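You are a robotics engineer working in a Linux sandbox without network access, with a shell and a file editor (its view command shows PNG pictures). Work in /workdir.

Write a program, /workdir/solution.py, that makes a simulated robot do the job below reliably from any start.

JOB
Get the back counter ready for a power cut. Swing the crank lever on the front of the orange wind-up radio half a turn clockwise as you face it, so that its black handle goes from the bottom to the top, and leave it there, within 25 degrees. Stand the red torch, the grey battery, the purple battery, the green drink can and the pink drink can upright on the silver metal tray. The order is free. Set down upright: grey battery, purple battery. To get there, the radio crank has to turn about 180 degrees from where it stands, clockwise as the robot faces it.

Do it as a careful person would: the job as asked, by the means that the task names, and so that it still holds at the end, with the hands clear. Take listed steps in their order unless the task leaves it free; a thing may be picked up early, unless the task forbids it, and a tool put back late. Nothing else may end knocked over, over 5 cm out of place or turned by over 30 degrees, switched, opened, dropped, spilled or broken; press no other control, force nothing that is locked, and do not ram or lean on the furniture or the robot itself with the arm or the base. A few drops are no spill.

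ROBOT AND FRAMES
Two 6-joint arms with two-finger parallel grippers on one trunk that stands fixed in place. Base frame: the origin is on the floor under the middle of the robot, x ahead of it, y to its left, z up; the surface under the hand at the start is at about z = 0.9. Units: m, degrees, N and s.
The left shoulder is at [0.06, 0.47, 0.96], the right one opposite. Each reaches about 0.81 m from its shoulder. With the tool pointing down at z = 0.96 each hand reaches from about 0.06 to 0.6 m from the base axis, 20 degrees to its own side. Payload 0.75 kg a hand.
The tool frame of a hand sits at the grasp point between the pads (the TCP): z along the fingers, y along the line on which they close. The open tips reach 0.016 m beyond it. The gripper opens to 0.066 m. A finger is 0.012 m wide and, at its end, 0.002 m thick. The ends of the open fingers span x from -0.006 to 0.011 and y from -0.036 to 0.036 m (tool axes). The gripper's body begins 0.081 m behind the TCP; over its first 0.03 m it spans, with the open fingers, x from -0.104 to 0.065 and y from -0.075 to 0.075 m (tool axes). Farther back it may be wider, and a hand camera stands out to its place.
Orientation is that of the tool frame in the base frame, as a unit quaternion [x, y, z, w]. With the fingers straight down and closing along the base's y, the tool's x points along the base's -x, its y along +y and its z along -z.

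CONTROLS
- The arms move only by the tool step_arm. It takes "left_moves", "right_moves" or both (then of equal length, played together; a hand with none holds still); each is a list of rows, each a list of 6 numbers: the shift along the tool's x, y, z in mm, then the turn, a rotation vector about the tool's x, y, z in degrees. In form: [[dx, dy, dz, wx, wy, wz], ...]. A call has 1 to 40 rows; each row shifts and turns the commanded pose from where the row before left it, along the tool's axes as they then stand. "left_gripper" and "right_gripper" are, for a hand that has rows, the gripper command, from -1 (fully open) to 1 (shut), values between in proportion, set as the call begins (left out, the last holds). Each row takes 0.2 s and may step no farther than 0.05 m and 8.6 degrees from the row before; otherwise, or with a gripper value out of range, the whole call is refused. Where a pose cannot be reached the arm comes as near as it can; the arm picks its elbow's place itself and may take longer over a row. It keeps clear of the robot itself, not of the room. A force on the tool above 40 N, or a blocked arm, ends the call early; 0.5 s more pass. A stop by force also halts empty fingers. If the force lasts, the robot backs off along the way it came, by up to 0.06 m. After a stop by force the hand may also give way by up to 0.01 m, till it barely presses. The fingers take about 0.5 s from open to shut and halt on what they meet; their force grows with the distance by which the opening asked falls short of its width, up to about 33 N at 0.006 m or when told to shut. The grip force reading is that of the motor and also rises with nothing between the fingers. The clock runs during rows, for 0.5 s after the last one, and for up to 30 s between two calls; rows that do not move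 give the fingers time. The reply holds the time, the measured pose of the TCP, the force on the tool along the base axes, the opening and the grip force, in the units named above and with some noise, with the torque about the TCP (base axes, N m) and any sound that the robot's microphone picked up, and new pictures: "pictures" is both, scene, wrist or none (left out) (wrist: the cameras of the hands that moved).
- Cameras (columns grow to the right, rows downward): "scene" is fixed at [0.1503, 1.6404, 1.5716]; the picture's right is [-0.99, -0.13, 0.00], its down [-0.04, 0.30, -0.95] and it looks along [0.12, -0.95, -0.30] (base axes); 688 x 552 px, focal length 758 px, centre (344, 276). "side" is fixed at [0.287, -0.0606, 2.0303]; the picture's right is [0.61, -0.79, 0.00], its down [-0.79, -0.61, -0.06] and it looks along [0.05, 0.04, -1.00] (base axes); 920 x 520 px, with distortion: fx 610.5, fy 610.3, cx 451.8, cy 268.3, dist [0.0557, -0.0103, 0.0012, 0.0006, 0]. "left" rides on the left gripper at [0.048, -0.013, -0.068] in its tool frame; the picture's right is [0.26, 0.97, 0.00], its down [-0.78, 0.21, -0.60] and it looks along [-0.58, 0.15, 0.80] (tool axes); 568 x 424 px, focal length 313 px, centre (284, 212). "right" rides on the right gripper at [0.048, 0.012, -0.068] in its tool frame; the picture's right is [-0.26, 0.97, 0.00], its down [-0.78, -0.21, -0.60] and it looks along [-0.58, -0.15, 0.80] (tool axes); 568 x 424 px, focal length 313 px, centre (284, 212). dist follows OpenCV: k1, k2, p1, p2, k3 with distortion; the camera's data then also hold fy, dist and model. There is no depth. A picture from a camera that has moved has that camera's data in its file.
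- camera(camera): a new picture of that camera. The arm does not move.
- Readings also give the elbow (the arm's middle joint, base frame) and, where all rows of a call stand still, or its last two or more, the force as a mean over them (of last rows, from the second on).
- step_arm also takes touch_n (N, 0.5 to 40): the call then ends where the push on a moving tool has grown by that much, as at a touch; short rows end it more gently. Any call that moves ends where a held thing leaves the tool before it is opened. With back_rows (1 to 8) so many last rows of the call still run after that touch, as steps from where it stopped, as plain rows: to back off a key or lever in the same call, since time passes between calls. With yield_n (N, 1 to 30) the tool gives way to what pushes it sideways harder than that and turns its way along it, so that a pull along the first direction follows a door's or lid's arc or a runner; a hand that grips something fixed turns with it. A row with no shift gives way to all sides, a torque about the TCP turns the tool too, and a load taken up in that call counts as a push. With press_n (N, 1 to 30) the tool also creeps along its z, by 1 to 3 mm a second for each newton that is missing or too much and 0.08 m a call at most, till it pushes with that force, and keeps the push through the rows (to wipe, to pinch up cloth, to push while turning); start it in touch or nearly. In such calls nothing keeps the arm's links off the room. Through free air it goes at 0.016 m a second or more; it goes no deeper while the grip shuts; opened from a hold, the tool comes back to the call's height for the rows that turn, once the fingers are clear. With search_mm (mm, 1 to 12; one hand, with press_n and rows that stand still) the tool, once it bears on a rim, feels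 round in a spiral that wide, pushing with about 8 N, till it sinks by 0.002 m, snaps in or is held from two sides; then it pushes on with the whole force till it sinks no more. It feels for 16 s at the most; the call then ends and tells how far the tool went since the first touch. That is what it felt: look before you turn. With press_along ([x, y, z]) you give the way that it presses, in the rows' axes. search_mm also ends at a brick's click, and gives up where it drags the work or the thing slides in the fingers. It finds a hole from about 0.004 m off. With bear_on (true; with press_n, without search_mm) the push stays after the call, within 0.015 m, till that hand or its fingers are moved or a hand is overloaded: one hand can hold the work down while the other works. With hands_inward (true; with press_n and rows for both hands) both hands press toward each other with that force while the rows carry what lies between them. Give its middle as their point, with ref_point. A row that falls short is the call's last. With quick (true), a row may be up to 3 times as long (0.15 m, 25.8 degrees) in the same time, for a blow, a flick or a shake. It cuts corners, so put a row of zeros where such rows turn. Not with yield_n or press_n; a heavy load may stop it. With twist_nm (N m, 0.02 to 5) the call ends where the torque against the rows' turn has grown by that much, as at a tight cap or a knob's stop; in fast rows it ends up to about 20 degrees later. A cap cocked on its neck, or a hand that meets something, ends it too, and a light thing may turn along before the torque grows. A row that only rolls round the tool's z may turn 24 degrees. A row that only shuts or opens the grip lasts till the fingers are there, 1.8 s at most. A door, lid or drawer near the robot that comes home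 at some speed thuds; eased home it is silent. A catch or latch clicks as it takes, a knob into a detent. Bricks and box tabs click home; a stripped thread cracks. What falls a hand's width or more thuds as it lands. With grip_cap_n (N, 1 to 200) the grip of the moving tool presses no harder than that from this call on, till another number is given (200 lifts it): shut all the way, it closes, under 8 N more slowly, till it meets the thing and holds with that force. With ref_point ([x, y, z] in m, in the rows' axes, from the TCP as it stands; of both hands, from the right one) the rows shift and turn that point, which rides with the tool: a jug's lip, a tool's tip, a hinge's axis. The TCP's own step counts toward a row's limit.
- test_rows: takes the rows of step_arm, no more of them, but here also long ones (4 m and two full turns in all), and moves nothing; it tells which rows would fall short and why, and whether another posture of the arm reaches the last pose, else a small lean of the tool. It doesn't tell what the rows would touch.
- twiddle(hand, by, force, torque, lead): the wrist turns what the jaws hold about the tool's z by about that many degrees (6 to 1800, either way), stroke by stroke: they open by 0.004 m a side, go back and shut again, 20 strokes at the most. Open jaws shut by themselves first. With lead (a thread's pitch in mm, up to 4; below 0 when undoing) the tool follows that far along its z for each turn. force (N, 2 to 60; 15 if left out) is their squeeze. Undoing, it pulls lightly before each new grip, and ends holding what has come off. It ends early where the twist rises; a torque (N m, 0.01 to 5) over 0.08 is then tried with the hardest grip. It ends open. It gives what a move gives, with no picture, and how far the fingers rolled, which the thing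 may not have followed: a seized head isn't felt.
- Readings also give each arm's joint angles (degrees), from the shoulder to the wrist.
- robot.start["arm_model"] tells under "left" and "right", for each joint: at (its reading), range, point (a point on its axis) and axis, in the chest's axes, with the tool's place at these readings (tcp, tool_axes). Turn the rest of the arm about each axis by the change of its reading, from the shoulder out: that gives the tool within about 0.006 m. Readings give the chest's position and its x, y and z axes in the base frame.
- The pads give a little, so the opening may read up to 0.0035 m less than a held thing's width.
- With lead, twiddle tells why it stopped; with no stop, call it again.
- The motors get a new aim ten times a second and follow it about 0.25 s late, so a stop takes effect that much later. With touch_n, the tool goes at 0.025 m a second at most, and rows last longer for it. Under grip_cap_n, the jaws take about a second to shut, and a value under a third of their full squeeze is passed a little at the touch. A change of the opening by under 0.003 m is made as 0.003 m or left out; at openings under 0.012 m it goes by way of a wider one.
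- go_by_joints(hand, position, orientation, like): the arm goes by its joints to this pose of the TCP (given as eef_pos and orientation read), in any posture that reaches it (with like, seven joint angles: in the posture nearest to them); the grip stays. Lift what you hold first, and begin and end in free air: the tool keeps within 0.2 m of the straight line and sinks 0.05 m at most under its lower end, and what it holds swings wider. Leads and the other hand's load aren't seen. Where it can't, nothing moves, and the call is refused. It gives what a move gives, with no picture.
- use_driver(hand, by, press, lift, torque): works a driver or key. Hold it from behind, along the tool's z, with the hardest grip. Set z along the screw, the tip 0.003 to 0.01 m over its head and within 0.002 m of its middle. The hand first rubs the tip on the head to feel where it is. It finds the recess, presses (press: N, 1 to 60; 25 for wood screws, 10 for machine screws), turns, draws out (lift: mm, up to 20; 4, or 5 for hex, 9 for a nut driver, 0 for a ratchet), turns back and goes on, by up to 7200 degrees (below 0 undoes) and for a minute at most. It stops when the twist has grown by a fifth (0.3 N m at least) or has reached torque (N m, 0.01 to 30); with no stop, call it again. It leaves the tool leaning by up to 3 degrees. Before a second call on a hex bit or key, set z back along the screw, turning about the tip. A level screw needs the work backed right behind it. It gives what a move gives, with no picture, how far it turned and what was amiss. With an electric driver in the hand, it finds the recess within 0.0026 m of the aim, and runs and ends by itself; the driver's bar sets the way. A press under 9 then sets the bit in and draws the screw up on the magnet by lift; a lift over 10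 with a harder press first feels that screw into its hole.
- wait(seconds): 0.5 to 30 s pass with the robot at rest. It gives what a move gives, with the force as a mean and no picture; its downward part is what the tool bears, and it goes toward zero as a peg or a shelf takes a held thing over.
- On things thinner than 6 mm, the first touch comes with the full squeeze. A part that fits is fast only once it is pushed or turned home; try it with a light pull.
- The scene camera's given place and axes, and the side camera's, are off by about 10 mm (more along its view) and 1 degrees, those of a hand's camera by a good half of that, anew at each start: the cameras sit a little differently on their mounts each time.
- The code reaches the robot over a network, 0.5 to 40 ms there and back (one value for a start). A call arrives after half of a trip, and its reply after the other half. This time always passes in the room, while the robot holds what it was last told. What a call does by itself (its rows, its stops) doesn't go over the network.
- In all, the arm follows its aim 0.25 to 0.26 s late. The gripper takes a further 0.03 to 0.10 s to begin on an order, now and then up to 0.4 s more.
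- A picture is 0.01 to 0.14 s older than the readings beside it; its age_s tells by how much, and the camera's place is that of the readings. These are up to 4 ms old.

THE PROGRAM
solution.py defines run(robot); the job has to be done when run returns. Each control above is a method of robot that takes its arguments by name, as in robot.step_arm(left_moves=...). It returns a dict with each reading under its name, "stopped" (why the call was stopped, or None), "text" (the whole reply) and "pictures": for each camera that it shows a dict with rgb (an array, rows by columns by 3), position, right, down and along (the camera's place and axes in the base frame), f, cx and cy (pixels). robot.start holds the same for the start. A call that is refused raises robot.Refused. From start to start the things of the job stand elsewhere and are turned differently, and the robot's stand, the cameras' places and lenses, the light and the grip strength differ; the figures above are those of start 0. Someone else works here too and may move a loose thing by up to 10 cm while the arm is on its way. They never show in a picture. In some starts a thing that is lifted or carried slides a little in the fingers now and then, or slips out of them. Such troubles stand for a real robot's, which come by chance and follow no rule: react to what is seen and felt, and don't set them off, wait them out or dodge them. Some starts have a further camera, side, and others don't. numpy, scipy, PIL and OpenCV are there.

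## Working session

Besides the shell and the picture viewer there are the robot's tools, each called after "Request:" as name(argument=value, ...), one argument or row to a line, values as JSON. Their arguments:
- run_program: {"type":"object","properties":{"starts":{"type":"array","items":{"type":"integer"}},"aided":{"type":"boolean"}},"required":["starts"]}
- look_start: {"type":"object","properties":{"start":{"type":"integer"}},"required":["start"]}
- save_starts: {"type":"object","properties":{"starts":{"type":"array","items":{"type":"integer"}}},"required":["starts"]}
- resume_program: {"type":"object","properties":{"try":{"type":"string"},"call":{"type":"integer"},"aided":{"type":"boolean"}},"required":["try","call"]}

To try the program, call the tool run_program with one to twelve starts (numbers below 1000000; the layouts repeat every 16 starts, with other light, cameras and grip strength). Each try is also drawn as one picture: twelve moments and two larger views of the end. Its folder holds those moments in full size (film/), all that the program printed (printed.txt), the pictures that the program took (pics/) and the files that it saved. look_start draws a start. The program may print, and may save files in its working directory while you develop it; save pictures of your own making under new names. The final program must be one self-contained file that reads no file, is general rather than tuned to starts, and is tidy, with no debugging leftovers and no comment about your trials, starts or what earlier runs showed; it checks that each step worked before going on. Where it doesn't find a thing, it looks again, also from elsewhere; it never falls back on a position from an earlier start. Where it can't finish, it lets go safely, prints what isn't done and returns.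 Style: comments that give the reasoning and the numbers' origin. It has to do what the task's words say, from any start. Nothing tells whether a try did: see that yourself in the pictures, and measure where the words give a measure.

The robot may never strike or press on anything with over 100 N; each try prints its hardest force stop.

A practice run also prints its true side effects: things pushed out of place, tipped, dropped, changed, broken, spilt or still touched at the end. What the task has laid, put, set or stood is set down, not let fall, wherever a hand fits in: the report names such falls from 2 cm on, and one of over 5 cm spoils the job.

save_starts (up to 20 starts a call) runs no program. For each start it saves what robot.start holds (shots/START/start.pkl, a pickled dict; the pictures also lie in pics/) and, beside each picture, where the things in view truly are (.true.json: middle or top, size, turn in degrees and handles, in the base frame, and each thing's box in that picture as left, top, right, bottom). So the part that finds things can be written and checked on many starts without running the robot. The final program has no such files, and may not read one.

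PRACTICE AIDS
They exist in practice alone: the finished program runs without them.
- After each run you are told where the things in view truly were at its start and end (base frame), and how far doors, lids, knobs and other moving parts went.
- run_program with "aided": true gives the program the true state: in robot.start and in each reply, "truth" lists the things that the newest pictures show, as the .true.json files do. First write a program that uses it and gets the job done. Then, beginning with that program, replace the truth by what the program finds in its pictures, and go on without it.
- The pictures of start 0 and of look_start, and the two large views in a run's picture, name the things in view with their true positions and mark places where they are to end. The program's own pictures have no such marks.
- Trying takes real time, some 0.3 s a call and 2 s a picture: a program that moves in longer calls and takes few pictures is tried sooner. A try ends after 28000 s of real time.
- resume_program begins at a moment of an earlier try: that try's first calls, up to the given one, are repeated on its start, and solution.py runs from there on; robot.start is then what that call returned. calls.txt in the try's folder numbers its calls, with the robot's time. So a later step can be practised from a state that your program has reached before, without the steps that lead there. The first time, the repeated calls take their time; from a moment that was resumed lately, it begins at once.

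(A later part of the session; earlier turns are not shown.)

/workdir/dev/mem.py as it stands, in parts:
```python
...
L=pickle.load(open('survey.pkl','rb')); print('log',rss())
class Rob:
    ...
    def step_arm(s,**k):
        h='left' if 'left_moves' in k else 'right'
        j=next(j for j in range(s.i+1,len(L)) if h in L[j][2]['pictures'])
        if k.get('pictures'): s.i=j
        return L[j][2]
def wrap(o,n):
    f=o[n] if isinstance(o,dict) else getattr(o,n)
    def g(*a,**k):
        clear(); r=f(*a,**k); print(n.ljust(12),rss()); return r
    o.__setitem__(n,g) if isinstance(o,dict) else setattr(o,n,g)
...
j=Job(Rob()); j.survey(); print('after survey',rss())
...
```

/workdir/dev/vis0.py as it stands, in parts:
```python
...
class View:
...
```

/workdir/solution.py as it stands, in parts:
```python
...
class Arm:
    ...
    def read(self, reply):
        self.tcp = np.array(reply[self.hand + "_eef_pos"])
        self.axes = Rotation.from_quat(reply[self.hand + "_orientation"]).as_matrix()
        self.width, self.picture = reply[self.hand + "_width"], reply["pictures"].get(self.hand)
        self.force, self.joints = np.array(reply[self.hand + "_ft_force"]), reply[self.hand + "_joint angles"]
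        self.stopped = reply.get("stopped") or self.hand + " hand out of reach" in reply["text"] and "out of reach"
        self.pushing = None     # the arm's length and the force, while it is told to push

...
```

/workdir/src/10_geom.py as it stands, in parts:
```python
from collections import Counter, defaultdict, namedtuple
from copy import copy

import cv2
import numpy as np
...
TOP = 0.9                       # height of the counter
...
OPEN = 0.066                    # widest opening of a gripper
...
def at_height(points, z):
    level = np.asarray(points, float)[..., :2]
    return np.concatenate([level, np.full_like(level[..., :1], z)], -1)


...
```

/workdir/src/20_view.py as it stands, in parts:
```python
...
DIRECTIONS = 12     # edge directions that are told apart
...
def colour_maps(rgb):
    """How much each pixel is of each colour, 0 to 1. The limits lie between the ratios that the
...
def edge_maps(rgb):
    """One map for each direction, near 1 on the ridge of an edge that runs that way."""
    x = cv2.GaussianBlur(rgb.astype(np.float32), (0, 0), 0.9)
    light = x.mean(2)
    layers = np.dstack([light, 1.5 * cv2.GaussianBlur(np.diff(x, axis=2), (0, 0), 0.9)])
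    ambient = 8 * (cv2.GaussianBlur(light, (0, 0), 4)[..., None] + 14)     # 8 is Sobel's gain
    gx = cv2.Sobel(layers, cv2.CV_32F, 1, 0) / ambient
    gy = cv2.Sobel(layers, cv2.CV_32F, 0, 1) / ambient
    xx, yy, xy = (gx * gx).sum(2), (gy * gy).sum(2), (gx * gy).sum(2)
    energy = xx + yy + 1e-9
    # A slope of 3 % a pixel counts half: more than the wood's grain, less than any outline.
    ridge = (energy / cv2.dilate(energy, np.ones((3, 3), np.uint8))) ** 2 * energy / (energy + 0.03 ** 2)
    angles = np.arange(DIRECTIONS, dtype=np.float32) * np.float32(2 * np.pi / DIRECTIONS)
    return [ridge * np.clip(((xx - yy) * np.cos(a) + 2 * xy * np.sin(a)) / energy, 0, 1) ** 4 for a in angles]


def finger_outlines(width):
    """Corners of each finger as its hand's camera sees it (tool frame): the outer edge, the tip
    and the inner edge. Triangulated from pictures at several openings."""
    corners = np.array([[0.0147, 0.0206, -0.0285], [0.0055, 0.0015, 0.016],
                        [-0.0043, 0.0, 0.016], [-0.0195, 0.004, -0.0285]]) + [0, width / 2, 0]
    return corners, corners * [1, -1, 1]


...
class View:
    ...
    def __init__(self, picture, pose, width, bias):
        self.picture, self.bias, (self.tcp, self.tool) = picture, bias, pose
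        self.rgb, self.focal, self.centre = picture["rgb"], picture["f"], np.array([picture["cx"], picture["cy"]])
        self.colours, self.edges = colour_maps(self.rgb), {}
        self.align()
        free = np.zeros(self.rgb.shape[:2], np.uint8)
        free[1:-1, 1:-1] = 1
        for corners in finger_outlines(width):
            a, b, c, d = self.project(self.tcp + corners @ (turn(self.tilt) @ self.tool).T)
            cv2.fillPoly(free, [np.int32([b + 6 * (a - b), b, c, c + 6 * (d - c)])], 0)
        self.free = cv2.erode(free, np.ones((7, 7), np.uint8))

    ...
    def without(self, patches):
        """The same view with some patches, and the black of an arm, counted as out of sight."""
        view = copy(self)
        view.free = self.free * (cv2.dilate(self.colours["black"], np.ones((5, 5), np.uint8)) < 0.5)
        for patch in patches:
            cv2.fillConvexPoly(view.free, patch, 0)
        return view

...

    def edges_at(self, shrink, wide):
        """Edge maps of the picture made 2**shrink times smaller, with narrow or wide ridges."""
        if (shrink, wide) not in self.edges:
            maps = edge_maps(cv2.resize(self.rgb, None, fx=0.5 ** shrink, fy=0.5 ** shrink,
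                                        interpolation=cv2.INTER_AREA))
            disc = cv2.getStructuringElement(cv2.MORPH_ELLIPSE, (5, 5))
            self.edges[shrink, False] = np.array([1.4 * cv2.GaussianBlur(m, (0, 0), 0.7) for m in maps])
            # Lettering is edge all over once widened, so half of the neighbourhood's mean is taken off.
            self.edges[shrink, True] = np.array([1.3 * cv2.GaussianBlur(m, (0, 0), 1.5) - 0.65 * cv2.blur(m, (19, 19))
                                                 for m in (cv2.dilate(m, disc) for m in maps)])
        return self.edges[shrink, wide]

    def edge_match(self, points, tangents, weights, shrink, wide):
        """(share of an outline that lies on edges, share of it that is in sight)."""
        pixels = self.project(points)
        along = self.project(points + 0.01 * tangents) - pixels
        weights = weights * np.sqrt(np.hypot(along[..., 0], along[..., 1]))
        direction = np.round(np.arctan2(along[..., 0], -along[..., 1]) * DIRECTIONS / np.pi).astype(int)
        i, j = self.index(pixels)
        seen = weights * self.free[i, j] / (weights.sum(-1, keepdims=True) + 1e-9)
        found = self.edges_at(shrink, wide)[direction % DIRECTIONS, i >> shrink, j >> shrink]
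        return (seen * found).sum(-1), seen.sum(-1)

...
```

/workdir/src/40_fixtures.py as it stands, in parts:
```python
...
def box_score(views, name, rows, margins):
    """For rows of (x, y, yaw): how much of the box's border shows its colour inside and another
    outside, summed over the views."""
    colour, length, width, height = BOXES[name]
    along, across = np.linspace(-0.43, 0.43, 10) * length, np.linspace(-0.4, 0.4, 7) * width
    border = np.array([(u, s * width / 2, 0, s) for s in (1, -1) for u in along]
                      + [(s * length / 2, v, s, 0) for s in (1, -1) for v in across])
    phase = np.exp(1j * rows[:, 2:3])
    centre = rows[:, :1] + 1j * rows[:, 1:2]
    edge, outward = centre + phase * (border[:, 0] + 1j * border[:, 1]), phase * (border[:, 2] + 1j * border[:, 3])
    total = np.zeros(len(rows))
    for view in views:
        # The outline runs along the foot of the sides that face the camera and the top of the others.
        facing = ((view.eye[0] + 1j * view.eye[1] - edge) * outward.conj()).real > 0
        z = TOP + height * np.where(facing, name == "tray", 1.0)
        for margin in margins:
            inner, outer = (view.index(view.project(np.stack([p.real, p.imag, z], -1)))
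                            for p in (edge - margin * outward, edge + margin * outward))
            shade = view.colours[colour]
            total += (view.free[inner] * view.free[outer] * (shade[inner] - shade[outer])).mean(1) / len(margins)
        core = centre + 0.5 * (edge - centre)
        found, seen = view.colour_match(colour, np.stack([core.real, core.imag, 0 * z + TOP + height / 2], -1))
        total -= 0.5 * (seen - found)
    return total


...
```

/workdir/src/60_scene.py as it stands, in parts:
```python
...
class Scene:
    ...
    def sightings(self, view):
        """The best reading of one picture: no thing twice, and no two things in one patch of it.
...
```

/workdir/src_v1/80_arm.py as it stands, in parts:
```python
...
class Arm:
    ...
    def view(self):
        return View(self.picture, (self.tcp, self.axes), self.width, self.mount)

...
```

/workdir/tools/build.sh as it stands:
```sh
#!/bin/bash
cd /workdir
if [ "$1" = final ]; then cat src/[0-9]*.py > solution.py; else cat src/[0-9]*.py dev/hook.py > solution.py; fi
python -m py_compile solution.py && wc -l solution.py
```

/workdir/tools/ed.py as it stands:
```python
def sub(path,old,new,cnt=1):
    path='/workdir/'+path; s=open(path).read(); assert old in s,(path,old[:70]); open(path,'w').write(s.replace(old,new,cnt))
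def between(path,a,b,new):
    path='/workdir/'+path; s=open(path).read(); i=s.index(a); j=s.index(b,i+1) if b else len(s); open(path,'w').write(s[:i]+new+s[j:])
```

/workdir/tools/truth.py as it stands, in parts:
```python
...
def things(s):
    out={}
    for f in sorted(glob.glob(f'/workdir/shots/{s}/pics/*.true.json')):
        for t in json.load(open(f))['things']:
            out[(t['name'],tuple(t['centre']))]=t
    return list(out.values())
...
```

```bash
cd /workdir && export OMP_NUM_THREADS=1 OPENBLAS_NUM_THREADS=1 && grep -n "\.colours\|edges_at\|\.edges\b" src/*.py && cd dev && python - <<'E'
s=open('mem.py').read()
s=s.replace("j=next(j for j in range(s.i+1,len(L)) if h in L[j][2]['pictures'])","j=next((j for j in range(s.i+1,len(L)) if h in L[j][2]['pictures']),s.i)")
open('mem.py','w').write(s)
E
python mem.py | tail -5; cd ..; PYTHONPATH=tools python - <<'E'
from ed import *
sub('src/10_geom.py','from copy import copy\n','from copy import copy\nfrom functools import lru_cache\n')
sub('src/20_view.py','''        self.colours, self.edges = colour_maps(self.rgb), {}
''','''        self.colours = {name: np.float16(shade) for name, shade in colour_maps(self.rgb).items()}
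''')
sub('src/20_view.py','''(cv2.dilate(self.colours["black"], np.ones((5, 5), np.uint8)) < 0.5)''','''(cv2.dilate(np.float32(self.colours["black"]), np.ones((5, 5), np.uint8)) < 0.5)''')
between('src/20_view.py','    def edges_at(self, shrink, wide):','    def edge_match(','''    @lru_cache(maxsize=3)       # 12 MB at full size, so only the sizes of one picture are kept
    def edges_at(self, shrink):
        """Edge maps of the picture made 2**shrink times smaller: with narrow ridges, and with wide ones."""
        maps = edge_maps(cv2.resize(self.rgb, None, fx=0.5 ** shrink, fy=0.5 ** shrink, interpolation=cv2.INTER_AREA))
        narrow, wide = np.empty((2, DIRECTIONS, *maps[0].shape), np.float16)
        for k, ridges in enumerate(maps):
            widened = cv2.dilate(ridges, cv2.getStructuringElement(cv2.MORPH_ELLIPSE, (5, 5)))
            narrow[k] = 1.4 * cv2.GaussianBlur(ridges, (0, 0), 0.7)
            # Lettering is edge all over once widened, so half of the neighbourhood's mean is taken off.
            wide[k] = 1.3 * cv2.GaussianBlur(widened, (0, 0), 1.5) - 0.65 * cv2.blur(widened, (19, 19))
        return narrow, wide

''')
sub('src/20_view.py','self.edges_at(shrink, wide)[direction','self.edges_at(shrink)[wide][direction')
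sub('src/40_fixtures.py','''            shade = view.colours[colour]
            total += (view.free[inner] * view.free[outer] * (shade[inner] - shade[outer])).mean(1) / len(margins)
''','''            contrast = np.float32(view.colours[colour][inner]) - view.colours[colour][outer]
            total += (view.free[inner] * view.free[outer] * contrast).mean(1) / len(margins)
''')
E
tools/build.sh final; awk 'length>120' solution.py; cd dev; python mem.py
```

```text
src/20_view.py:87:        self.colours, self.edges = colour_maps(self.rgb), {}
src/20_view.py:106:        view.free = self.free * (cv2.dilate(self.colours["black"], np.ones((5, 5), np.uint8)) < 0.5)
src/20_view.py:123:    def edges_at(self, shrink, wide):
src/20_view.py:125:        if (shrink, wide) not in self.edges:
src/20_view.py:129:            self.edges[shrink, False] = np.array([1.4 * cv2.GaussianBlur(m, (0, 0), 0.7) for m in maps])
src/20_view.py:131:            self.edges[shrink, True] = np.array([1.3 * cv2.GaussianBlur(m, (0, 0), 1.5) - 0.65 * cv2.blur(m, (19, 19))
src/20_view.py:133:        return self.edges[shrink, wide]
src/20_view.py:143:        found = self.edges_at(shrink, wide)[direction % DIRECTIONS, i >> shrink, j >> shrink]
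src/20_view.py:151:        return (seen * self.colours[colour][i, j]).sum(-1), seen.sum(-1)
src/30_solids.py:166:        self.edges = float(edges[0]) / max(self.seen, 0.45 if expected else 0.6)
src/30_solids.py:168:        self.score = self.edges + 0.5 * self.colour
src/40_fixtures.py:27:            shade = view.colours[colour]
fit_box      rss  480 anon  432 peak  480 MB cpu 18
after survey rss   98 anon   50 peak  480 MB cpu 18
plan         rss  120 anon   71 peak  144 MB cpu 21
[('crank', 'left', 2.35), ('red torch', 'right', 0.36), ('purple battery', 'right', 0.44), ('grey battery', 'right', 0.3), ('pink can', 'left', 0.12), ('green can', 'left', 0.18)]
{'red torch': array([ 0.522, -0.183]), 'grey battery': array([ 0.54 , -0.269]), 'purple battery': array([ 0.604, -0.136]), 'green can': array([0.358, 0.546]), 'pink can': array([0.411, 0.412])} [0.48724812 0.16744994 0.33434746] [0.74423554 0.08875313 0.985     ]
1923 solution.py
imports rss   85 anon   43 peak   86 MB cpu 0
log rss   92 anon   50 peak   92 MB cpu 0
sweep_views  rss  127 anon   80 peak  127 MB cpu 0
sweep_views  rss  149 anon  102 peak  149 MB cpu 1
__init__     rss  173 anon  125 peak  186 MB cpu 1
__init__     rss  184 anon  136 peak  202 MB cpu 2
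__init__     rss  195 anon  147 peak  213 MB cpu 3
__init__     rss  206 anon  158 peak  224 MB cpu 3
__init__     rss  208 anon  160 peak  227 MB cpu 4
__init__     rss  208 anon  160 peak  227 MB cpu 5
__init__     rss  181 anon  133 peak  227 MB cpu 5
__init__     rss  206 anon  158 peak  224 MB cpu 6
sightings    rss  220 anon  172 peak  220 MB cpu 7
sightings    rss  220 anon  172 peak  220 MB cpu 8
sightings    rss  194 anon  145 peak  220 MB cpu 10
sightings    rss  209 anon  161 peak  209 MB cpu 11
sightings    rss  220 anon  172 peak  220 MB cpu 12
sightings    rss  220 anon  172 peak  220 MB cpu 13
sightings    rss  220 anon  172 peak  220 MB cpu 14
sightings    rss  189 anon  140 peak  220 MB cpu 16
fit_box      rss  189 anon  140 peak  189 MB cpu 16
fit_box      rss  189 anon  140 peak  189 MB cpu 17
fit_box      rss  189 anon  140 peak  189 MB cpu 17
find_route   rss  189 anon  140 peak  189 MB cpu 17
find_route   rss  189 anon  140 peak  189 MB cpu 17
find_route   rss  189 anon  140 peak  189 MB cpu 17
find_route   rss  189 anon  140 peak  189 MB cpu 17
sightings    rss  208 anon  159 peak  208 MB cpu 18
sightings    rss  219 anon  170 peak  219 MB cpu 20
fit_box      rss  219 anon  170 peak  219 MB cpu 20
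fit_box      rss  219 anon  170 peak  219 MB cpu 20
after survey rss  219 anon  170 peak  219 MB cpu 20
plan         rss  236 anon  187 peak  236 MB cpu 23
[('crank', 'left', 2.4), ('red torch', 'right', 0.36), ('purple battery', 'right', 0.43), ('grey battery', 'right', 0.29), ('pink can', 'left', 0.12), ('green can', 'left', 0.18)]
{'red torch': array([ 0.522, -0.182]), 'grey battery': array([ 0.54 , -0.269]), 'purple battery': array([ 0.604, -0.136]), 'green can': array([0.358, 0.546]), 'pink can': array([0.411, 0.412])} [0.48464067 0.16665986 0.33272008] [0.74423554 0.08875313 0.985     ]
```

```bash
cd /workdir && export OMP_NUM_THREADS=1 OPENBLAS_NUM_THREADS=1 && PYTHONPATH=tools python - <<'E'
from ed import *
between('src/20_view.py','    @lru_cache(maxsize=3)','    def edge_match(','''    @lru_cache(maxsize=1)       # they take 15 MB, so only those of the picture in use are kept
    def edges(self):
        """Edge maps of the picture in its full size, halved, and halved again."""
        return [edge_maps(cv2.resize(self.rgb, None, fx=scale, fy=scale, interpolation=cv2.INTER_AREA))
                for scale in (1, 0.5, 0.25)]

''')
sub('src/20_view.py','self.edges_at(shrink)[wide][direction','self.edges()[shrink][wide][direction')
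sub('src/20_view.py','''    """One map for each direction, near 1 on the ridge of an edge that runs that way."""''','''    """One map for each direction, near 1 on the ridge of an edge that runs that way: a set with
    narrow ridges, and one with wide ridges for rough searches."""''')
between('src/20_view.py','    angles = np.arange(DIRECTIONS, dtype=np.float32)','def finger_outlines(','''    narrow, wide = np.empty((2, DIRECTIONS, *light.shape), np.float16)
    for k, angle in enumerate(np.linspace(0, 2 * np.pi, DIRECTIONS, endpoint=False, dtype=np.float32)):
        thin = ridge * np.clip(((xx - yy) * np.cos(angle) + 2 * xy * np.sin(angle)) / energy, 0, 1) ** 4
        thick = cv2.dilate(thin, cv2.getStructuringElement(cv2.MORPH_ELLIPSE, (5, 5)))
        narrow[k] = 1.4 * cv2.GaussianBlur(thin, (0, 0), 0.7)
        # Lettering is edge all over once widened, so half of the neighbourhood's mean is taken off.
        wide[k] = 1.3 * cv2.GaussianBlur(thick, (0, 0), 1.5) - 0.65 * cv2.blur(thick, (19, 19))
    return narrow, wide


''')
E
tools/build.sh final; awk 'length>120' solution.py; cd dev; python mem.py; cat /tmp/watch.txt | tail -2
```

```text
1924 solution.py
imports rss   85 anon   43 peak   85 MB cpu 0
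log rss   92 anon   50 peak   92 MB cpu 0
sweep_views  rss  127 anon   80 peak  127 MB cpu 0
sweep_views  rss  149 anon  102 peak  149 MB cpu 1
__init__     rss  176 anon  129 peak  185 MB cpu 1
__init__     rss  192 anon  144 peak  207 MB cpu 2
__init__     rss  177 anon  129 peak  207 MB cpu 3
__init__     rss  193 anon  145 peak  208 MB cpu 4
__init__     rss  177 anon  129 peak  208 MB cpu 4
__init__     rss  192 anon  144 peak  208 MB cpu 5
__init__     rss  208 anon  160 peak  208 MB cpu 6
__init__     rss  181 anon  133 peak  207 MB cpu 6
sightings    rss  194 anon  146 peak  194 MB cpu 7
sightings    rss  194 anon  146 peak  194 MB cpu 9
sightings    rss  196 anon  148 peak  196 MB cpu 10
sightings    rss  196 anon  148 peak  196 MB cpu 11
sightings    rss  200 anon  152 peak  200 MB cpu 13
sightings    rss  208 anon  159 peak  208 MB cpu 14
sightings    rss  208 anon  159 peak  208 MB cpu 15
sightings    rss  208 anon  159 peak  208 MB cpu 16
fit_box      rss  208 anon  159 peak  208 MB cpu 17
fit_box      rss  208 anon  159 peak  208 MB cpu 17
fit_box      rss  208 anon  159 peak  208 MB cpu 17
find_route   rss  208 anon  159 peak  208 MB cpu 18
find_route   rss  208 anon  159 peak  208 MB cpu 18
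find_route   rss  208 anon  159 peak  208 MB cpu 18
find_route   rss  208 anon  159 peak  208 MB cpu 18
sightings    rss  208 anon  159 peak  208 MB cpu 19
sightings    rss  208 anon  159 peak  208 MB cpu 21
fit_box      rss  208 anon  159 peak  208 MB cpu 21
fit_box      rss  208 anon  159 peak  208 MB cpu 21
after survey rss  208 anon  159 peak  208 MB cpu 21
plan         rss  224 anon  175 peak  225 MB cpu 24
[('crank', 'left', 2.4), ('red torch', 'right', 0.36), ('purple battery', 'right', 0.43), ('grey battery', 'right', 0.29), ('pink can', 'left', 0.12), ('green can', 'left', 0.18)]
{'red torch': array([ 0.522, -0.182]), 'grey battery': array([ 0.54 , -0.269]), 'purple battery': array([ 0.604, -0.136]), 'green can': array([0.358, 0.546]), 'pink can': array([0.411, 0.412])} [0.48464067 0.16665986 0.33272008] [0.74423554 0.08875313 0.985     ]
07:38:21 avail 3477 oom_kill 0 rss: 208 
07:38:23 avail 3450 oom_kill 0 rss: 225 
```

```bash
cd /workdir/dev && export OMP_NUM_THREADS=1 OPENBLAS_NUM_THREADS=1 && cat mem.py > mem2.py && cat >> mem2.py <<'E'
print('--- everything lost, last seen on the tray')
for x in j.scene.things.values(): x.lost=True; x.place=at_height(j.scene.tray,TOP)
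wrap(globals(),'lying_seeds')
for i,h in ((11,'left'),(14,'right')):
    a=j.arms[h]; a.read(L[i][2]); print([(s.name,round(s.score,2)) for s in j.scene.sightings(View(a.picture,(a.tcp,a.axes),OPEN,a.bias))])
E
python mem2.py | sed -n '/---/,$p'
```

```text
--- everything lost, last seen on the tray
lying_seeds  rss  198 anon  150 peak  198 MB cpu 24
lying_seeds  rss  214 anon  165 peak  220 MB cpu 24
lying_seeds  rss  214 anon  165 peak  214 MB cpu 24
lying_seeds  rss  214 anon  165 peak  214 MB cpu 24
lying_seeds  rss  214 anon  165 peak  214 MB cpu 25
sightings    rss  214 anon  165 peak  214 MB cpu 25
[('grey battery', 0.77)]
lying_seeds  rss  187 anon  139 peak  187 MB cpu 25
lying_seeds  rss  214 anon  166 peak  234 MB cpu 26
lying_seeds  rss  214 anon  166 peak  214 MB cpu 26
lying_seeds  rss  214 anon  166 peak  214 MB cpu 26
lying_seeds  rss  214 anon  166 peak  214 MB cpu 27
sightings    rss  214 anon  166 peak  214 MB cpu 27
[('purple battery', 1.19), ('red torch', 1.11), ('grey battery', 0.62)]
```

```bash
cd /workdir && rm -rf src_v8 && cp -r src src_v8 && tools/build.sh final && tail -12 solution.py && tail -1 /tmp/watch.txt
```

```text
1924 solution.py


def run(robot):
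    job = Job(robot)
    if not any(job.attempt("first look", job.survey) for _ in range(2)):
        print("Nothing is done: the radio and the tray weren't found.")
        return
    job.work()
    for arm in job.arms.values():
        job.attempt("leaving", job.park, arm)
    left = job.open_steps()
    print("Not done: " + ", ".join(left) if left else "Done: the crank is at the top and the things are on the tray.")
07:39:04 avail 3635 oom_kill 0 rss: 
```

Request:
run_program(
  starts=[112,113,114,115,116,117,118,119,120,121,122,123],
)

```text
start 112: the program ran to its end; ended at 538 s after 248 calls; force stops 0; side effects: none; picture: runs/031_start112/film.png
truly, at the start (base frame, m): radio crank middle [0.657, 0.09, 0.961], turned to 0.0 degrees (shut 0.0, open 360.0); torch battery middle [0.308, -0.386, 0.93], turned -103.0 degrees; baking tray middle [0.475, 0.037, 0.909], turned 82.0 degrees; torch middle [0.38, -0.243, 0.975], turned 52.0 degrees; torch battery middle [0.503, -0.314, 0.93], turned 45.0 degrees; drink can middle [0.364, 0.408, 0.967], turned 133.0 degrees; drink can middle [0.368, 0.303, 0.967], turned -91.0 degrees; pod key middle [0.565, 0.309, 0.904], turned -72.0 degrees; wind-up radio power switch middle [0.67, 0.2, 1.035], turned to 0.0 degrees (shut 0.0, open 90.0); pod key middle [0.566, 0.365, 0.904], turned -78.0 degrees
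truly, at the end (base frame, m): radio crank middle [0.657, 0.09, 1.009], turned to 179.7 degrees (shut 0.0, open 360.0); torch battery middle [0.393, -0.077, 0.934], turned -83.0 degrees; baking tray middle [0.475, 0.037, 0.909], turned 82.0 degrees; torch middle [0.436, 0.011, 0.979], turned 69.0 degrees; torch battery middle [0.494, -0.09, 0.934], turned 113.0 degrees; drink can middle [0.415, 0.141, 0.971], turned 102.0 degrees; drink can middle [0.516, 0.099, 0.971], turned -172.0 degrees
truly, parts that move: radio crank turns from 0 (shut) to 360 (open) degrees: 0 at the start, 0 to 179.7 on the way, 179.7 at the end; wind-up radio power switch turns from 0 (shut) to 90 (open) degrees: 0 at the start, 0 to 0 on the way, 0 at the end
Done: the crank is at the top and the things are on the tray.

start 113: the program ran to its end; ended at 524 s after 245 calls; force stops 0; side effects: none; picture: runs/031_start113/film.png
truly, at the start (base frame, m): radio crank middle [0.707, -0.16, 0.961], turned to 0.0 degrees (shut 0.0, open 360.0); torch battery middle [0.499, -0.315, 0.93], turned 85.0 degrees; baking tray middle [0.462, -0.105, 0.909], turned 3.0 degrees; torch middle [0.362, -0.361, 0.975], turned 51.0 degrees; torch battery middle [0.56, -0.293, 0.93], turned -6.0 degrees; drink can middle [0.393, 0.206, 0.967], turned -157.0 degrees; drink can middle [0.559, 0.103, 0.967], turned -95.0 degrees; pod key middle [0.615, 0.237, 0.904], turned -72.0 degrees; pod key middle [0.616, 0.293, 0.904], turned -78.0 degrees; wind-up radio power switch middle [0.72, -0.05, 1.035], turned to 0.0 degrees (shut 0.0, open 90.0)
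truly, at the end (base frame, m): radio crank middle [0.707, -0.159, 1.009], turned to 178.0 degrees (shut 0.0, open 360.0); torch battery middle [0.376, -0.18, 0.934], turned 137.0 degrees; baking tray middle [0.462, -0.105, 0.909], turned 3.0 degrees; torch middle [0.463, -0.108, 0.979], turned 72.0 degrees; torch battery middle [0.563, -0.169, 0.934], turned 19.0 degrees; drink can middle [0.364, -0.08, 0.971], turned 166.0 degrees; drink can middle [0.549, -0.036, 0.971], turned -89.0 degrees
truly, parts that move: radio crank turns from 0 (shut) to 360 (open) degrees: 0 at the start, 0 to 178 on the way, 178 at the end; wind-up radio power switch turns from 0 (shut) to 90 (open) degrees: 0 at the start, 0 to 0 on the way, 0 at the end; pod key cabinet door turns from 0 (shut) to 105 (open) degrees: 0 at the start, 0 to 0 on the way, 0 at the end
Done: the crank is at the top and the things are on the tray.

start 114: the program ran to its end; ended at 530 s after 245 calls; force stops 0; side effects: none; picture: runs/031_start114/film.png
truly, at the start (base frame, m): radio crank middle [0.708, -0.16, 0.961], turned to 0.0 degrees (shut 0.0, open 360.0); torch battery middle [0.519, -0.614, 0.93], turned -22.0 degrees; baking tray middle [0.408, -0.135, 0.909], turned -87.0 degrees; torch middle [0.41, -0.465, 0.975], turned -179.0 degrees; torch battery middle [0.596, -0.366, 0.93], turned -98.0 degrees; drink can middle [0.389, 0.263, 0.967], turned 38.0 degrees; drink can middle [0.363, 0.148, 0.967], turned 133.0 degrees; pod key middle [0.586, 0.3, 0.904], turned -90.0 degrees; pod key middle [0.586, 0.243, 0.904], turned -84.0 degrees; petty cash box lid middle [0.723, 0.62, 0.976], turned to -0.0 degrees (shut 0.0, open 105.0); pod key middle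 [0.585, 0.187, 0.904], turned -78.0 degrees; petty cash box middle [0.725, 0.62, 0.926], turned -90.0 degrees; pod key middle [0.585, 0.13, 0.904], turned -72.0 degrees
truly, at the end (base frame, m): radio crank middle [0.708, -0.162, 1.008], turned to 186.3 degrees (shut 0.0, open 360.0); torch battery middle [0.37, -0.26, 0.934], turned 107.0 degrees; baking tray middle [0.408, -0.135, 0.909], turned -87.0 degrees; torch middle [0.432, -0.109, 0.979], turned -134.0 degrees; torch battery middle [0.467, -0.229, 0.934], turned -78.0 degrees; drink can middle [0.326, -0.074, 0.971], turned 50.0 degrees; drink can middle [0.432, -0.005, 0.971], turned 112.0 degrees
truly, parts that move: radio crank turns from 0 (shut) to 360 (open) degrees: 0 at the start, 0 to 186.3 on the way, 186.3 at the end; petty cash box lid turns from 0 (shut) to 105 (open) degrees: -0 at the start, -0 to -0 on the way, -0 at the end; wind-up radio power switch turns from 0 (shut) to 90 (open) degrees: 0 at the start, 0 to 0 on the way, 0 at the end
Done: the crank is at the top and the things are on the tray.

start 115: the program ran to its end; ended at 546 s after 244 calls; force stops 0; side effects: none; picture: runs/031_start115/film.png
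truly, at the start (base frame, m): radio crank middle [0.657, 0.09, 0.961], turned to 0.0 degrees (shut 0.0, open 360.0); torch battery middle [0.412, -0.322, 0.93], turned 139.0 degrees; baking tray middle [0.458, 0.031, 0.909], turned 15.0 degrees; torch middle [0.35, -0.215, 0.975], turned -152.0 degrees; torch battery middle [0.571, -0.219, 0.93], turned -39.0 degrees; drink can middle [0.386, 0.47, 0.967], turned -135.0 degrees; drink can middle [0.451, 0.289, 0.967], turned 16.0 degrees; pod key middle [0.533, 0.38, 0.904], turned -72.0 degrees; wind-up radio power switch middle [0.67, 0.2, 1.035], turned to 0.0 degrees (shut 0.0, open 90.0)
truly, at the end (base frame, m): radio crank middle [0.657, 0.09, 1.009], turned to 179.9 degrees (shut 0.0, open 360.0); torch battery middle [0.415, -0.052, 0.934], turned -147.0 degrees; baking tray middle [0.458, 0.031, 0.909], turned 15.0 degrees; torch middle [0.533, -0.023, 0.979], turned -164.0 degrees; torch battery middle [0.458, 0.027, 0.934], turned -58.0 degrees; drink can middle [0.356, 0.039, 0.971], turned 169.0 degrees; drink can middle [0.536, 0.086, 0.971], turned -12.0 degrees
truly, parts that move: radio crank turns from 0 (shut) to 360 (open) degrees: 0 at the start, -0.1 to 179.9 on the way, 179.9 at the end; wind-up radio power switch turns from 0 (shut) to 90 (open) degrees: 0 at the start, 0 to 0 on the way, 0 at the end
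Done: the crank is at the top and the things are on the tray.

start 116: the program ran to its end; ended at 532 s after 242 calls; force stops 0; side effects: none; picture: runs/031_start116/film.png
truly, at the start (base frame, m): radio crank middle [0.657, 0.14, 0.961], turned to 0.0 degrees (shut 0.0, open 360.0); torch battery middle [0.341, -0.252, 0.93], turned -22.0 degrees; baking tray middle [0.479, 0.142, 0.909], turned 102.0 degrees; torch middle [0.402, -0.143, 0.975], turned 105.0 degrees; torch battery middle [0.511, -0.242, 0.93], turned -160.0 degrees; drink can middle [0.344, 0.523, 0.967], turned -59.0 degrees; drink can middle [0.433, 0.468, 0.967], turned -3.0 degrees; wind-up radio power switch middle [0.67, 0.25, 1.035], turned to 0.0 degrees (shut 0.0, open 90.0); pod key middle [0.599, 0.43, 0.904], turned -72.0 degrees
truly, at the end (base frame, m): radio crank middle [0.657, 0.139, 1.009], turned to 182.6 degrees (shut 0.0, open 360.0); torch battery middle [0.414, 0.102, 0.934], turned 31.0 degrees; baking tray middle [0.479, 0.142, 0.909], turned 102.0 degrees; torch middle [0.528, 0.065, 0.979], turned 78.0 degrees; torch battery middle [0.434, 0.01, 0.934], turned -118.0 degrees; drink can middle [0.419, 0.235, 0.971], turned -103.0 degrees; drink can middle [0.495, 0.185, 0.971], turned -38.0 degrees
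truly, parts that move: radio crank turns from 0 (shut) to 360 (open) degrees: 0 at the start, -0.4 to 182.6 on the way, 182.6 at the end; wind-up radio power switch turns from 0 (shut) to 90 (open) degrees: 0 at the start, 0 to 0 on the way, 0 at the end
The pink can has slid 7 mm in the fingers.
Done: the crank is at the top and the things are on the tray.

start 117: the program ran to its end; ended at 590 s after 281 calls; force stops 0; side effects: none; picture: runs/031_start117/film.png
truly, at the start (base frame, m): radio crank middle [0.657, -0.11, 0.961], turned to 0.0 degrees (shut 0.0, open 360.0); torch battery middle [0.504, -0.434, 0.93], turned 68.0 degrees; baking tray middle [0.443, -0.106, 0.909], turned -68.0 degrees; torch middle [0.416, -0.398, 0.975], turned -16.0 degrees; torch battery middle [0.688, -0.394, 0.93], turned -2.0 degrees; drink can middle [0.445, 0.176, 0.967], turned -4.0 degrees; drink can middle [0.482, 0.272, 0.967], turned -169.0 degrees; wind-up radio power switch middle [0.67, 0.0, 1.035], turned to 0.0 degrees (shut 0.0, open 90.0); pod key middle [0.674, 0.18, 0.904], turned -72.0 degrees
truly, at the end (base frame, m): radio crank middle [0.657, -0.111, 1.009], turned to 183.0 degrees (shut 0.0, open 360.0); torch battery middle [0.396, -0.226, 0.934], turned 109.0 degrees; baking tray middle [0.443, -0.106, 0.909], turned -68.0 degrees; torch middle [0.459, -0.106, 0.979], turned 15.0 degrees; torch battery middle [0.487, -0.198, 0.934], turned 70.0 degrees; drink can middle [0.358, -0.071, 0.971], turned -76.0 degrees; drink can middle [0.43, 0.02, 0.971], turned 146.0 degrees
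truly, parts that move: radio crank turns from 0 (shut) to 360 (open) degrees: 0 at the start, 0 to 183 on the way, 183 at the end; wind-up radio power switch turns from 0 (shut) to 90 (open) degrees: 0 at the start, 0 to 0 on the way, 0 at the end; petty cash box lid turns from 0 (shut) to 105 (open) degrees: -0 at the start, -0 to -0 on the way, -0 at the end; pod key cabinet door turns from 0 (shut) to 105 (open) degrees: 0 at the start, 0 to 0 on the way, 0 at the end
The grey battery has slid 25 mm in the fingers.
While carrying the pink can: stopped in row 7 (left hand): the held thing left the tool; the commanded pose is now the measured one
The pink can has slid 37 mm in the fingers.
Setback (pink can): stopped in row 3 (left hand): the held thing left the tool; the commanded pose is now the measured one
Done: the crank is at the top and the things are on the tray.

start 118: the program ran to its end; ended at 567 s after 267 calls; force stops 0; side effects: none; picture: runs/031_start118/film.png
truly, at the start (base frame, m): radio crank middle [0.657, 0.09, 0.961], turned to 0.0 degrees (shut 0.0, open 360.0); torch battery middle [0.436, -0.276, 0.93], turned 2.0 degrees; baking tray middle [0.387, 0.072, 0.909], turned -77.0 degrees; torch middle [0.285, -0.231, 0.975], turned 58.0 degrees; torch battery middle [0.562, -0.21, 0.93], turned -134.0 degrees; drink can middle [0.324, 0.351, 0.967], turned -179.0 degrees; drink can middle [0.375, 0.442, 0.967], turned 24.0 degrees; pod key middle [0.535, 0.38, 0.904], turned -72.0 degrees; wind-up radio power switch middle [0.67, 0.2, 1.035], turned to 0.0 degrees (shut 0.0, open 90.0); pod key middle [0.536, 0.436, 0.904], turned -78.0 degrees; pod key middle [0.536, 0.493, 0.904], turned -84.0 degrees
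truly, at the end (base frame, m): radio crank middle [0.657, 0.089, 1.009], turned to 182.3 degrees (shut 0.0, open 360.0); torch battery middle [0.317, 0.056, 0.934], turned -18.0 degrees; baking tray middle [0.387, 0.072, 0.909], turned -77.0 degrees; torch middle [0.381, -0.025, 0.979], turned 67.0 degrees; torch battery middle [0.485, -0.026, 0.934], turned -109.0 degrees; drink can middle [0.42, 0.093, 0.971], turned 123.0 degrees; drink can middle [0.329, 0.162, 0.971], turned -21.0 degrees
truly, parts that move: radio crank turns from 0 (shut) to 360 (open) degrees: 0 at the start, 0 to 182.3 on the way, 182.3 at the end; wind-up radio power switch turns from 0 (shut) to 90 (open) degrees: 0 at the start, 0 to 0 on the way, 0 at the end
Setback (purple battery): stopped in row 3 (right hand): the held thing left the tool; the commanded pose is now the measured one
Done: the crank is at the top and the things are on the tray.

start 119: the program ran to its end; ended at 638 s after 288 calls; force stops 0; side effects: none; picture: runs/031_start119/film.png
truly, at the start (base frame, m): radio crank middle [0.707, 0.14, 0.961], turned to 0.0 degrees (shut 0.0, open 360.0); torch battery middle [0.442, -0.279, 0.93], turned 131.0 degrees; baking tray middle [0.554, 0.101, 0.909], turned 91.0 degrees; torch middle [0.354, -0.107, 0.975], turned -111.0 degrees; torch battery middle [0.554, -0.133, 0.93], turned -88.0 degrees; drink can middle [0.572, 0.522, 0.967], turned -87.0 degrees; drink can middle [0.551, 0.427, 0.967], turned -86.0 degrees; wind-up radio power switch middle [0.72, 0.25, 1.035], turned to 0.0 degrees (shut 0.0, open 90.0)
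truly, at the end (base frame, m): radio crank middle [0.707, 0.139, 1.009], turned to 182.4 degrees (shut 0.0, open 360.0); torch battery middle [0.483, -0.036, 0.934], turned -180.0 degrees; baking tray middle [0.554, 0.101, 0.909], turned 91.0 degrees; torch middle [0.485, 0.057, 0.979], turned -76.0 degrees; torch battery middle [0.581, -0.031, 0.934], turned -130.0 degrees; drink can middle [0.509, 0.185, 0.971], turned -126.0 degrees; drink can middle [0.577, 0.094, 0.971], turned -153.0 degrees
truly, parts that move: radio crank turns from 0 (shut) to 360 (open) degrees: 0 at the start, 0 to 182.4 on the way, 182.4 at the end; wind-up radio power switch turns from 0 (shut) to 90 (open) degrees: 0 at the start, 0 to 0 on the way, 0 at the end; pod key cabinet door turns from 0 (shut) to 105 (open) degrees: 0 at the start, 0 to 0 on the way, 0 at the end; petty cash box lid turns from 0 (shut) to 105 (open) degrees: -0 at the start, -0 to -0 on the way, -0 at the end
The pink can has slid 4 mm in the fingers.
Setback (pink can): the pink can had to be put back
The pink can has slid 14 mm in the fingers.
The purple battery has slid 25 mm in the fingers.
Done: the crank is at the top and the things are on the tray.

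start 120: the program ran to its end; ended at 547 s after 238 calls; force stops 0; side effects: none; picture: runs/031_start120/film.png
truly, at the start (base frame, m): radio crank middle [0.707, 0.14, 0.961], turned to 0.0 degrees (shut 0.0, open 360.0); torch battery middle [0.504, -0.3, 0.93], turned 107.0 degrees; baking tray middle [0.484, -0.008, 0.909], turned -5.0 degrees; torch middle [0.334, -0.369, 0.975], turned 44.0 degrees; torch battery middle [0.467, -0.229, 0.93], turned -177.0 degrees; drink can middle [0.331, 0.406, 0.967], turned 176.0 degrees; drink can middle [0.42, 0.23, 0.967], turned 32.0 degrees; pod key middle [0.616, 0.494, 0.904], turned -90.0 degrees; pod key middle [0.616, 0.437, 0.904], turned -84.0 degrees
truly, at the end (base frame, m): radio crank middle [0.707, 0.137, 1.008], turned to 187.7 degrees (shut 0.0, open 360.0); torch battery middle [0.563, -0.073, 0.934], turned -145.0 degrees; baking tray middle [0.484, -0.008, 0.909], turned -5.0 degrees; torch middle [0.378, -0.072, 0.979], turned 90.0 degrees; torch battery middle [0.471, -0.036, 0.934], turned -115.0 degrees; drink can middle [0.562, 0.024, 0.971], turned 164.0 degrees; drink can middle [0.377, 0.03, 0.971], turned 12.0 degrees
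truly, parts that move: radio crank turns from 0 (shut) to 360 (open) degrees: 0 at the start, -0.2 to 187.8 on the way, 187.7 at the end; wind-up radio power switch turns from 0 (shut) to 90 (open) degrees: 0 at the start, 0 to 0 on the way, 0 at the end
Done: the crank is at the top and the things are on the tray.

start 121: the program ran to its end; ended at 533 s after 242 calls; force stops 0; side effects: none; picture: runs/031_start121/film.png
truly, at the start (base frame, m): radio crank middle [0.657, 0.04, 0.961], turned to 0.0 degrees (shut 0.0, open 360.0); torch battery middle [0.464, -0.27, 0.93], turned -125.0 degrees; baking tray middle [0.453, -0.009, 0.909], turned 162.0 degrees; torch middle [0.442, -0.361, 0.975], turned 6.0 degrees; torch battery middle [0.54, -0.308, 0.93], turned 175.0 degrees; drink can middle [0.35, 0.389, 0.967], turned 136.0 degrees; drink can middle [0.479, 0.392, 0.967], turned 95.0 degrees; wind-up radio power switch middle [0.67, 0.15, 1.035], turned to 0.0 degrees (shut 0.0, open 90.0); pod key middle [0.612, 0.33, 0.904], turned -72.0 degrees
truly, at the end (base frame, m): radio crank middle [0.657, 0.038, 1.009], turned to 183.8 degrees (shut 0.0, open 360.0); torch battery middle [0.558, -0.039, 0.934], turned -80.0 degrees; baking tray middle [0.453, -0.009, 0.909], turned 162.0 degrees; torch middle [0.344, -0.01, 0.979], turned 48.0 degrees; torch battery middle [0.48, -0.085, 0.934], turned -145.0 degrees; drink can middle [0.478, 0.026, 0.971], turned 59.0 degrees; drink can middle [0.366, 0.093, 0.971], turned 39.0 degrees
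truly, parts that move: radio crank turns from 0 (shut) to 360 (open) degrees: 0 at the start, -0.2 to 183.8 on the way, 183.8 at the end; wind-up radio power switch turns from 0 (shut) to 90 (open) degrees: 0 at the start, 0 to 0 on the way, 0 at the end; pod key cabinet door turns from 0 (shut) to 105 (open) degrees: 0 at the start, 0 to 0 on the way, 0 at the end
Done: the crank is at the top and the things are on the tray.

start 122: the program ran to its end; ended at 552 s after 243 calls; force stops 0; side effects: none; picture: runs/031_start122/film.png
truly, at the start (base frame, m): radio crank middle [0.657, 0.09, 0.961], turned to 0.0 degrees (shut 0.0, open 360.0); torch battery middle [0.333, -0.348, 0.93], turned 74.0 degrees; baking tray middle [0.506, -0.01, 0.909], turned -107.0 degrees; torch middle [0.409, -0.344, 0.975], turned 66.0 degrees; torch battery middle [0.479, -0.378, 0.93], turned -158.0 degrees; drink can middle [0.314, 0.366, 0.967], turned -167.0 degrees; drink can middle [0.452, 0.281, 0.967], turned -90.0 degrees; pod key middle [0.565, 0.284, 0.904], turned -72.0 degrees; pod key middle [0.566, 0.34, 0.904], turned -78.0 degrees; wind-up radio power switch middle [0.67, 0.2, 1.035], turned to 0.0 degrees (shut 0.0, open 90.0); pod key middle [0.566, 0.397, 0.904], turned -84.0 degrees
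truly, at the end (base frame, m): radio crank middle [0.657, 0.091, 1.009], turned to 178.5 degrees (shut 0.0, open 360.0); torch battery middle [0.432, -0.115, 0.934], turned 123.0 degrees; baking tray middle [0.506, -0.01, 0.909], turned -107.0 degrees; torch middle [0.462, -0.029, 0.979], turned 93.0 degrees; torch battery middle [0.551, -0.051, 0.934], turned -43.0 degrees; drink can middle [0.462, 0.101, 0.971], turned -173.0 degrees; drink can middle [0.57, 0.097, 0.971], turned -102.0 degrees
truly, parts that move: radio crank turns from 0 (shut) to 360 (open) degrees: 0 at the start, 0 to 178.5 on the way, 178.5 at the end; wind-up radio power switch turns from 0 (shut) to 90 (open) degrees: 0 at the start, 0 to 0 on the way, 0 at the end
Done: the crank is at the top and the things are on the tray.

start 123: the program ran to its end; ended at 571 s after 262 calls; force stops 2, the hardest at 44 N; side effects: none; picture: runs/031_start123/film.png
truly, at the start (base frame, m): radio crank middle [0.707, -0.06, 0.961], turned to 0.0 degrees (shut 0.0, open 360.0); torch battery middle [0.504, -0.425, 0.93], turned -14.0 degrees; baking tray middle [0.481, -0.014, 0.909], turned 8.0 degrees; torch middle [0.474, -0.337, 0.975], turned -178.0 degrees; torch battery middle [0.547, -0.265, 0.93], turned -126.0 degrees; drink can middle [0.361, 0.348, 0.967], turned 121.0 degrees; drink can middle [0.393, 0.243, 0.967], turned 161.0 degrees; pod key middle [0.615, 0.265, 0.904], turned -72.0 degrees
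truly, at the end (base frame, m): radio crank middle [0.707, -0.059, 1.009], turned to 176.7 degrees (shut 0.0, open 360.0); torch battery middle [0.458, -0.084, 0.934], turned 68.0 degrees; baking tray middle [0.481, -0.014, 0.909], turned 8.0 degrees; torch middle [0.356, -0.029, 0.979], turned -156.0 degrees; torch battery middle [0.549, -0.069, 0.934], turned -66.0 degrees; drink can middle [0.569, 0.039, 0.971], turned 117.0 degrees; drink can middle [0.443, 0.02, 0.971], turned 160.0 degrees
truly, parts that move: radio crank turns from 0 (shut) to 360 (open) degrees: 0 at the start, -0.4 to 176.7 on the way, 176.7 at the end; wind-up radio power switch turns from 0 (shut) to 90 (open) degrees: 0 at the start, 0 to 0 on the way, 0 at the end; pod key cabinet door turns from 0 (shut) to 105 (open) degrees: 0 at the start, 0 to 0 on the way, 0 at the end
Setback (crank): stopped in row 4 (right hand): the force on the tool passed its limit at 44 N (the readings are from after the stop); the commanded pose is now the measured one
Done: the crank is at the top and the things are on the tray.
```

```bash
cd /workdir && cat > dev/chk.py <<'E'
import numpy as np
# start: tray (x, y, yaw), then the true end middles of grey, torch, purple, green, pink
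R={112:((.475,.037,82),(.393,-.077),(.436,.011),(.494,-.09),(.415,.141),(.516,.099)),
113:((.462,-.105,3),(.376,-.18),(.463,-.108),(.563,-.169),(.364,-.08),(.549,-.036)),
114:((.408,-.135,-87),(.37,-.26),(.432,-.109),(.467,-.229),(.326,-.074),(.432,-.005)),
115:((.458,.031,15),(.415,-.052),(.533,-.023),(.458,.027),(.356,.039),(.536,.086)),
116:((.479,.142,102),(.414,.102),(.528,.065),(.434,.01),(.419,.235),(.495,.185)),
117:((.443,-.106,-68),(.396,-.226),(.459,-.106),(.487,-.198),(.358,-.071),(.43,.02)),
118:((.387,.072,-77),(.317,.056),(.381,-.025),(.485,-.026),(.42,.093),(.329,.162)),
119:((.554,.101,91),(.483,-.036),(.485,.057),(.581,-.031),(.509,.185),(.577,.094)),
120:((.484,-.008,-5),(.563,-.073),(.378,-.072),(.471,-.036),(.562,.024),(.377,.03)),
121:((.453,-.009,162),(.558,-.039),(.344,-.01),(.48,-.085),(.478,.026),(.366,.093)),
122:((.506,-.01,-107),(.432,-.115),(.462,-.029),(.551,-.051),(.462,.101),(.57,.097)),
123:((.481,-.014,8),(.458,-.084),(.356,-.029),(.549,-.069),(.569,.039),(.443,.02))}
r=np.array([.0165,.0265,.0165,.029,.029])
for s,(t,*P) in R.items():
    P=np.array(P)@[1,1j]; l=(P-t[0]-1j*t[1])*np.exp(-1j*np.radians(t[2]))
    gap=abs(P[:,None]-P)-r-r[:,None]+np.eye(5)
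    print(s,'least room to the rim %.0f mm, between things %.0f mm'%(1000*(np.minimum(.18-abs(l.real),.12-abs(l.imag))-r).min(),1000*gap.min()))
E
python dev/chk.py; python - <<'E'
import cv2,numpy as np
ims=[]
for s in range(112,124):
    im=cv2.imread(f'/workdir/runs/031_start{s}/film.png')[400:600,960:1280]
    import glob
    f=sorted(glob.glob(f'/workdir/runs/031_start{s}/film/*'))
    im=cv2.resize(cv2.imread(f[11]),(480,385)); cv2.putText(im,str(s),(5,25),0,.8,(0,255,255),2); ims.append(im)
print(f)
cv2.imwrite('/workdir/view/a.png',np.vstack([np.hstack(ims[k:k+4]) for k in (0,4,8)]))
for s in (117,119):
    f=[x for x in sorted(glob.glob(f'/workdir/runs/031_start{s}/pics/*.png')) if 'left' in x or 'right' in x][18:]
    ims=[]
    for x in f:
        im=cv2.resize(cv2.imread(x),(190,142)); cv2.putText(im,x.split('/')[-1][:5],(2,14),0,.5,(0,255,255),1); ims.append(im)
    ims+=[0*im]*(-len(ims)%10)
    cv2.imwrite(f'/workdir/view/p{s}.png',np.vstack([np.hstack(ims[k:k+10]) for k in range(0,len(ims),10)]))
E
```

```text
112 least room to the rim 17 mm, between things 51 mm
113 least room to the rim 27 mm, between things 47 mm
114 least room to the rim 12 mm, between things 48 mm
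115 least room to the rim 22 mm, between things 47 mm
116 least room to the rim 32 mm, between things 33 mm
117 least room to the rim 15 mm, between things 51 mm
118 least room to the rim 30 mm, between things 56 mm
119 least room to the rim 24 mm, between things 44 mm
120 least room to the rim 21 mm, between things 47 mm
121 least room to the rim 21 mm, between things 50 mm
122 least room to the rim 16 mm, between things 48 mm
123 least room to the rim 28 mm, between things 44 mm
['/workdir/runs/031_start123/film/00_0s.png', '/workdir/runs/031_start123/film/01_47s.png', '/workdir/runs/031_start123/film/02_73s.png', '/workdir/runs/031_start123/film/03_96s.png', '/workdir/runs/031_start123/film/04_125s.png', '/workdir/runs/031_start123/film/05_165s.png', '/workdir/runs/031_start123/film/06_193s.png', '/workdir/runs/031_start123/film/07_249s.png', '/workdir/runs/031_start123/film/08_309s.png', '/workdir/runs/031_start123/film/09_394s.png', '/workdir/runs/031_start123/film/10_466s.png', '/workdir/runs/031_start123/film/11_571s.png']
```

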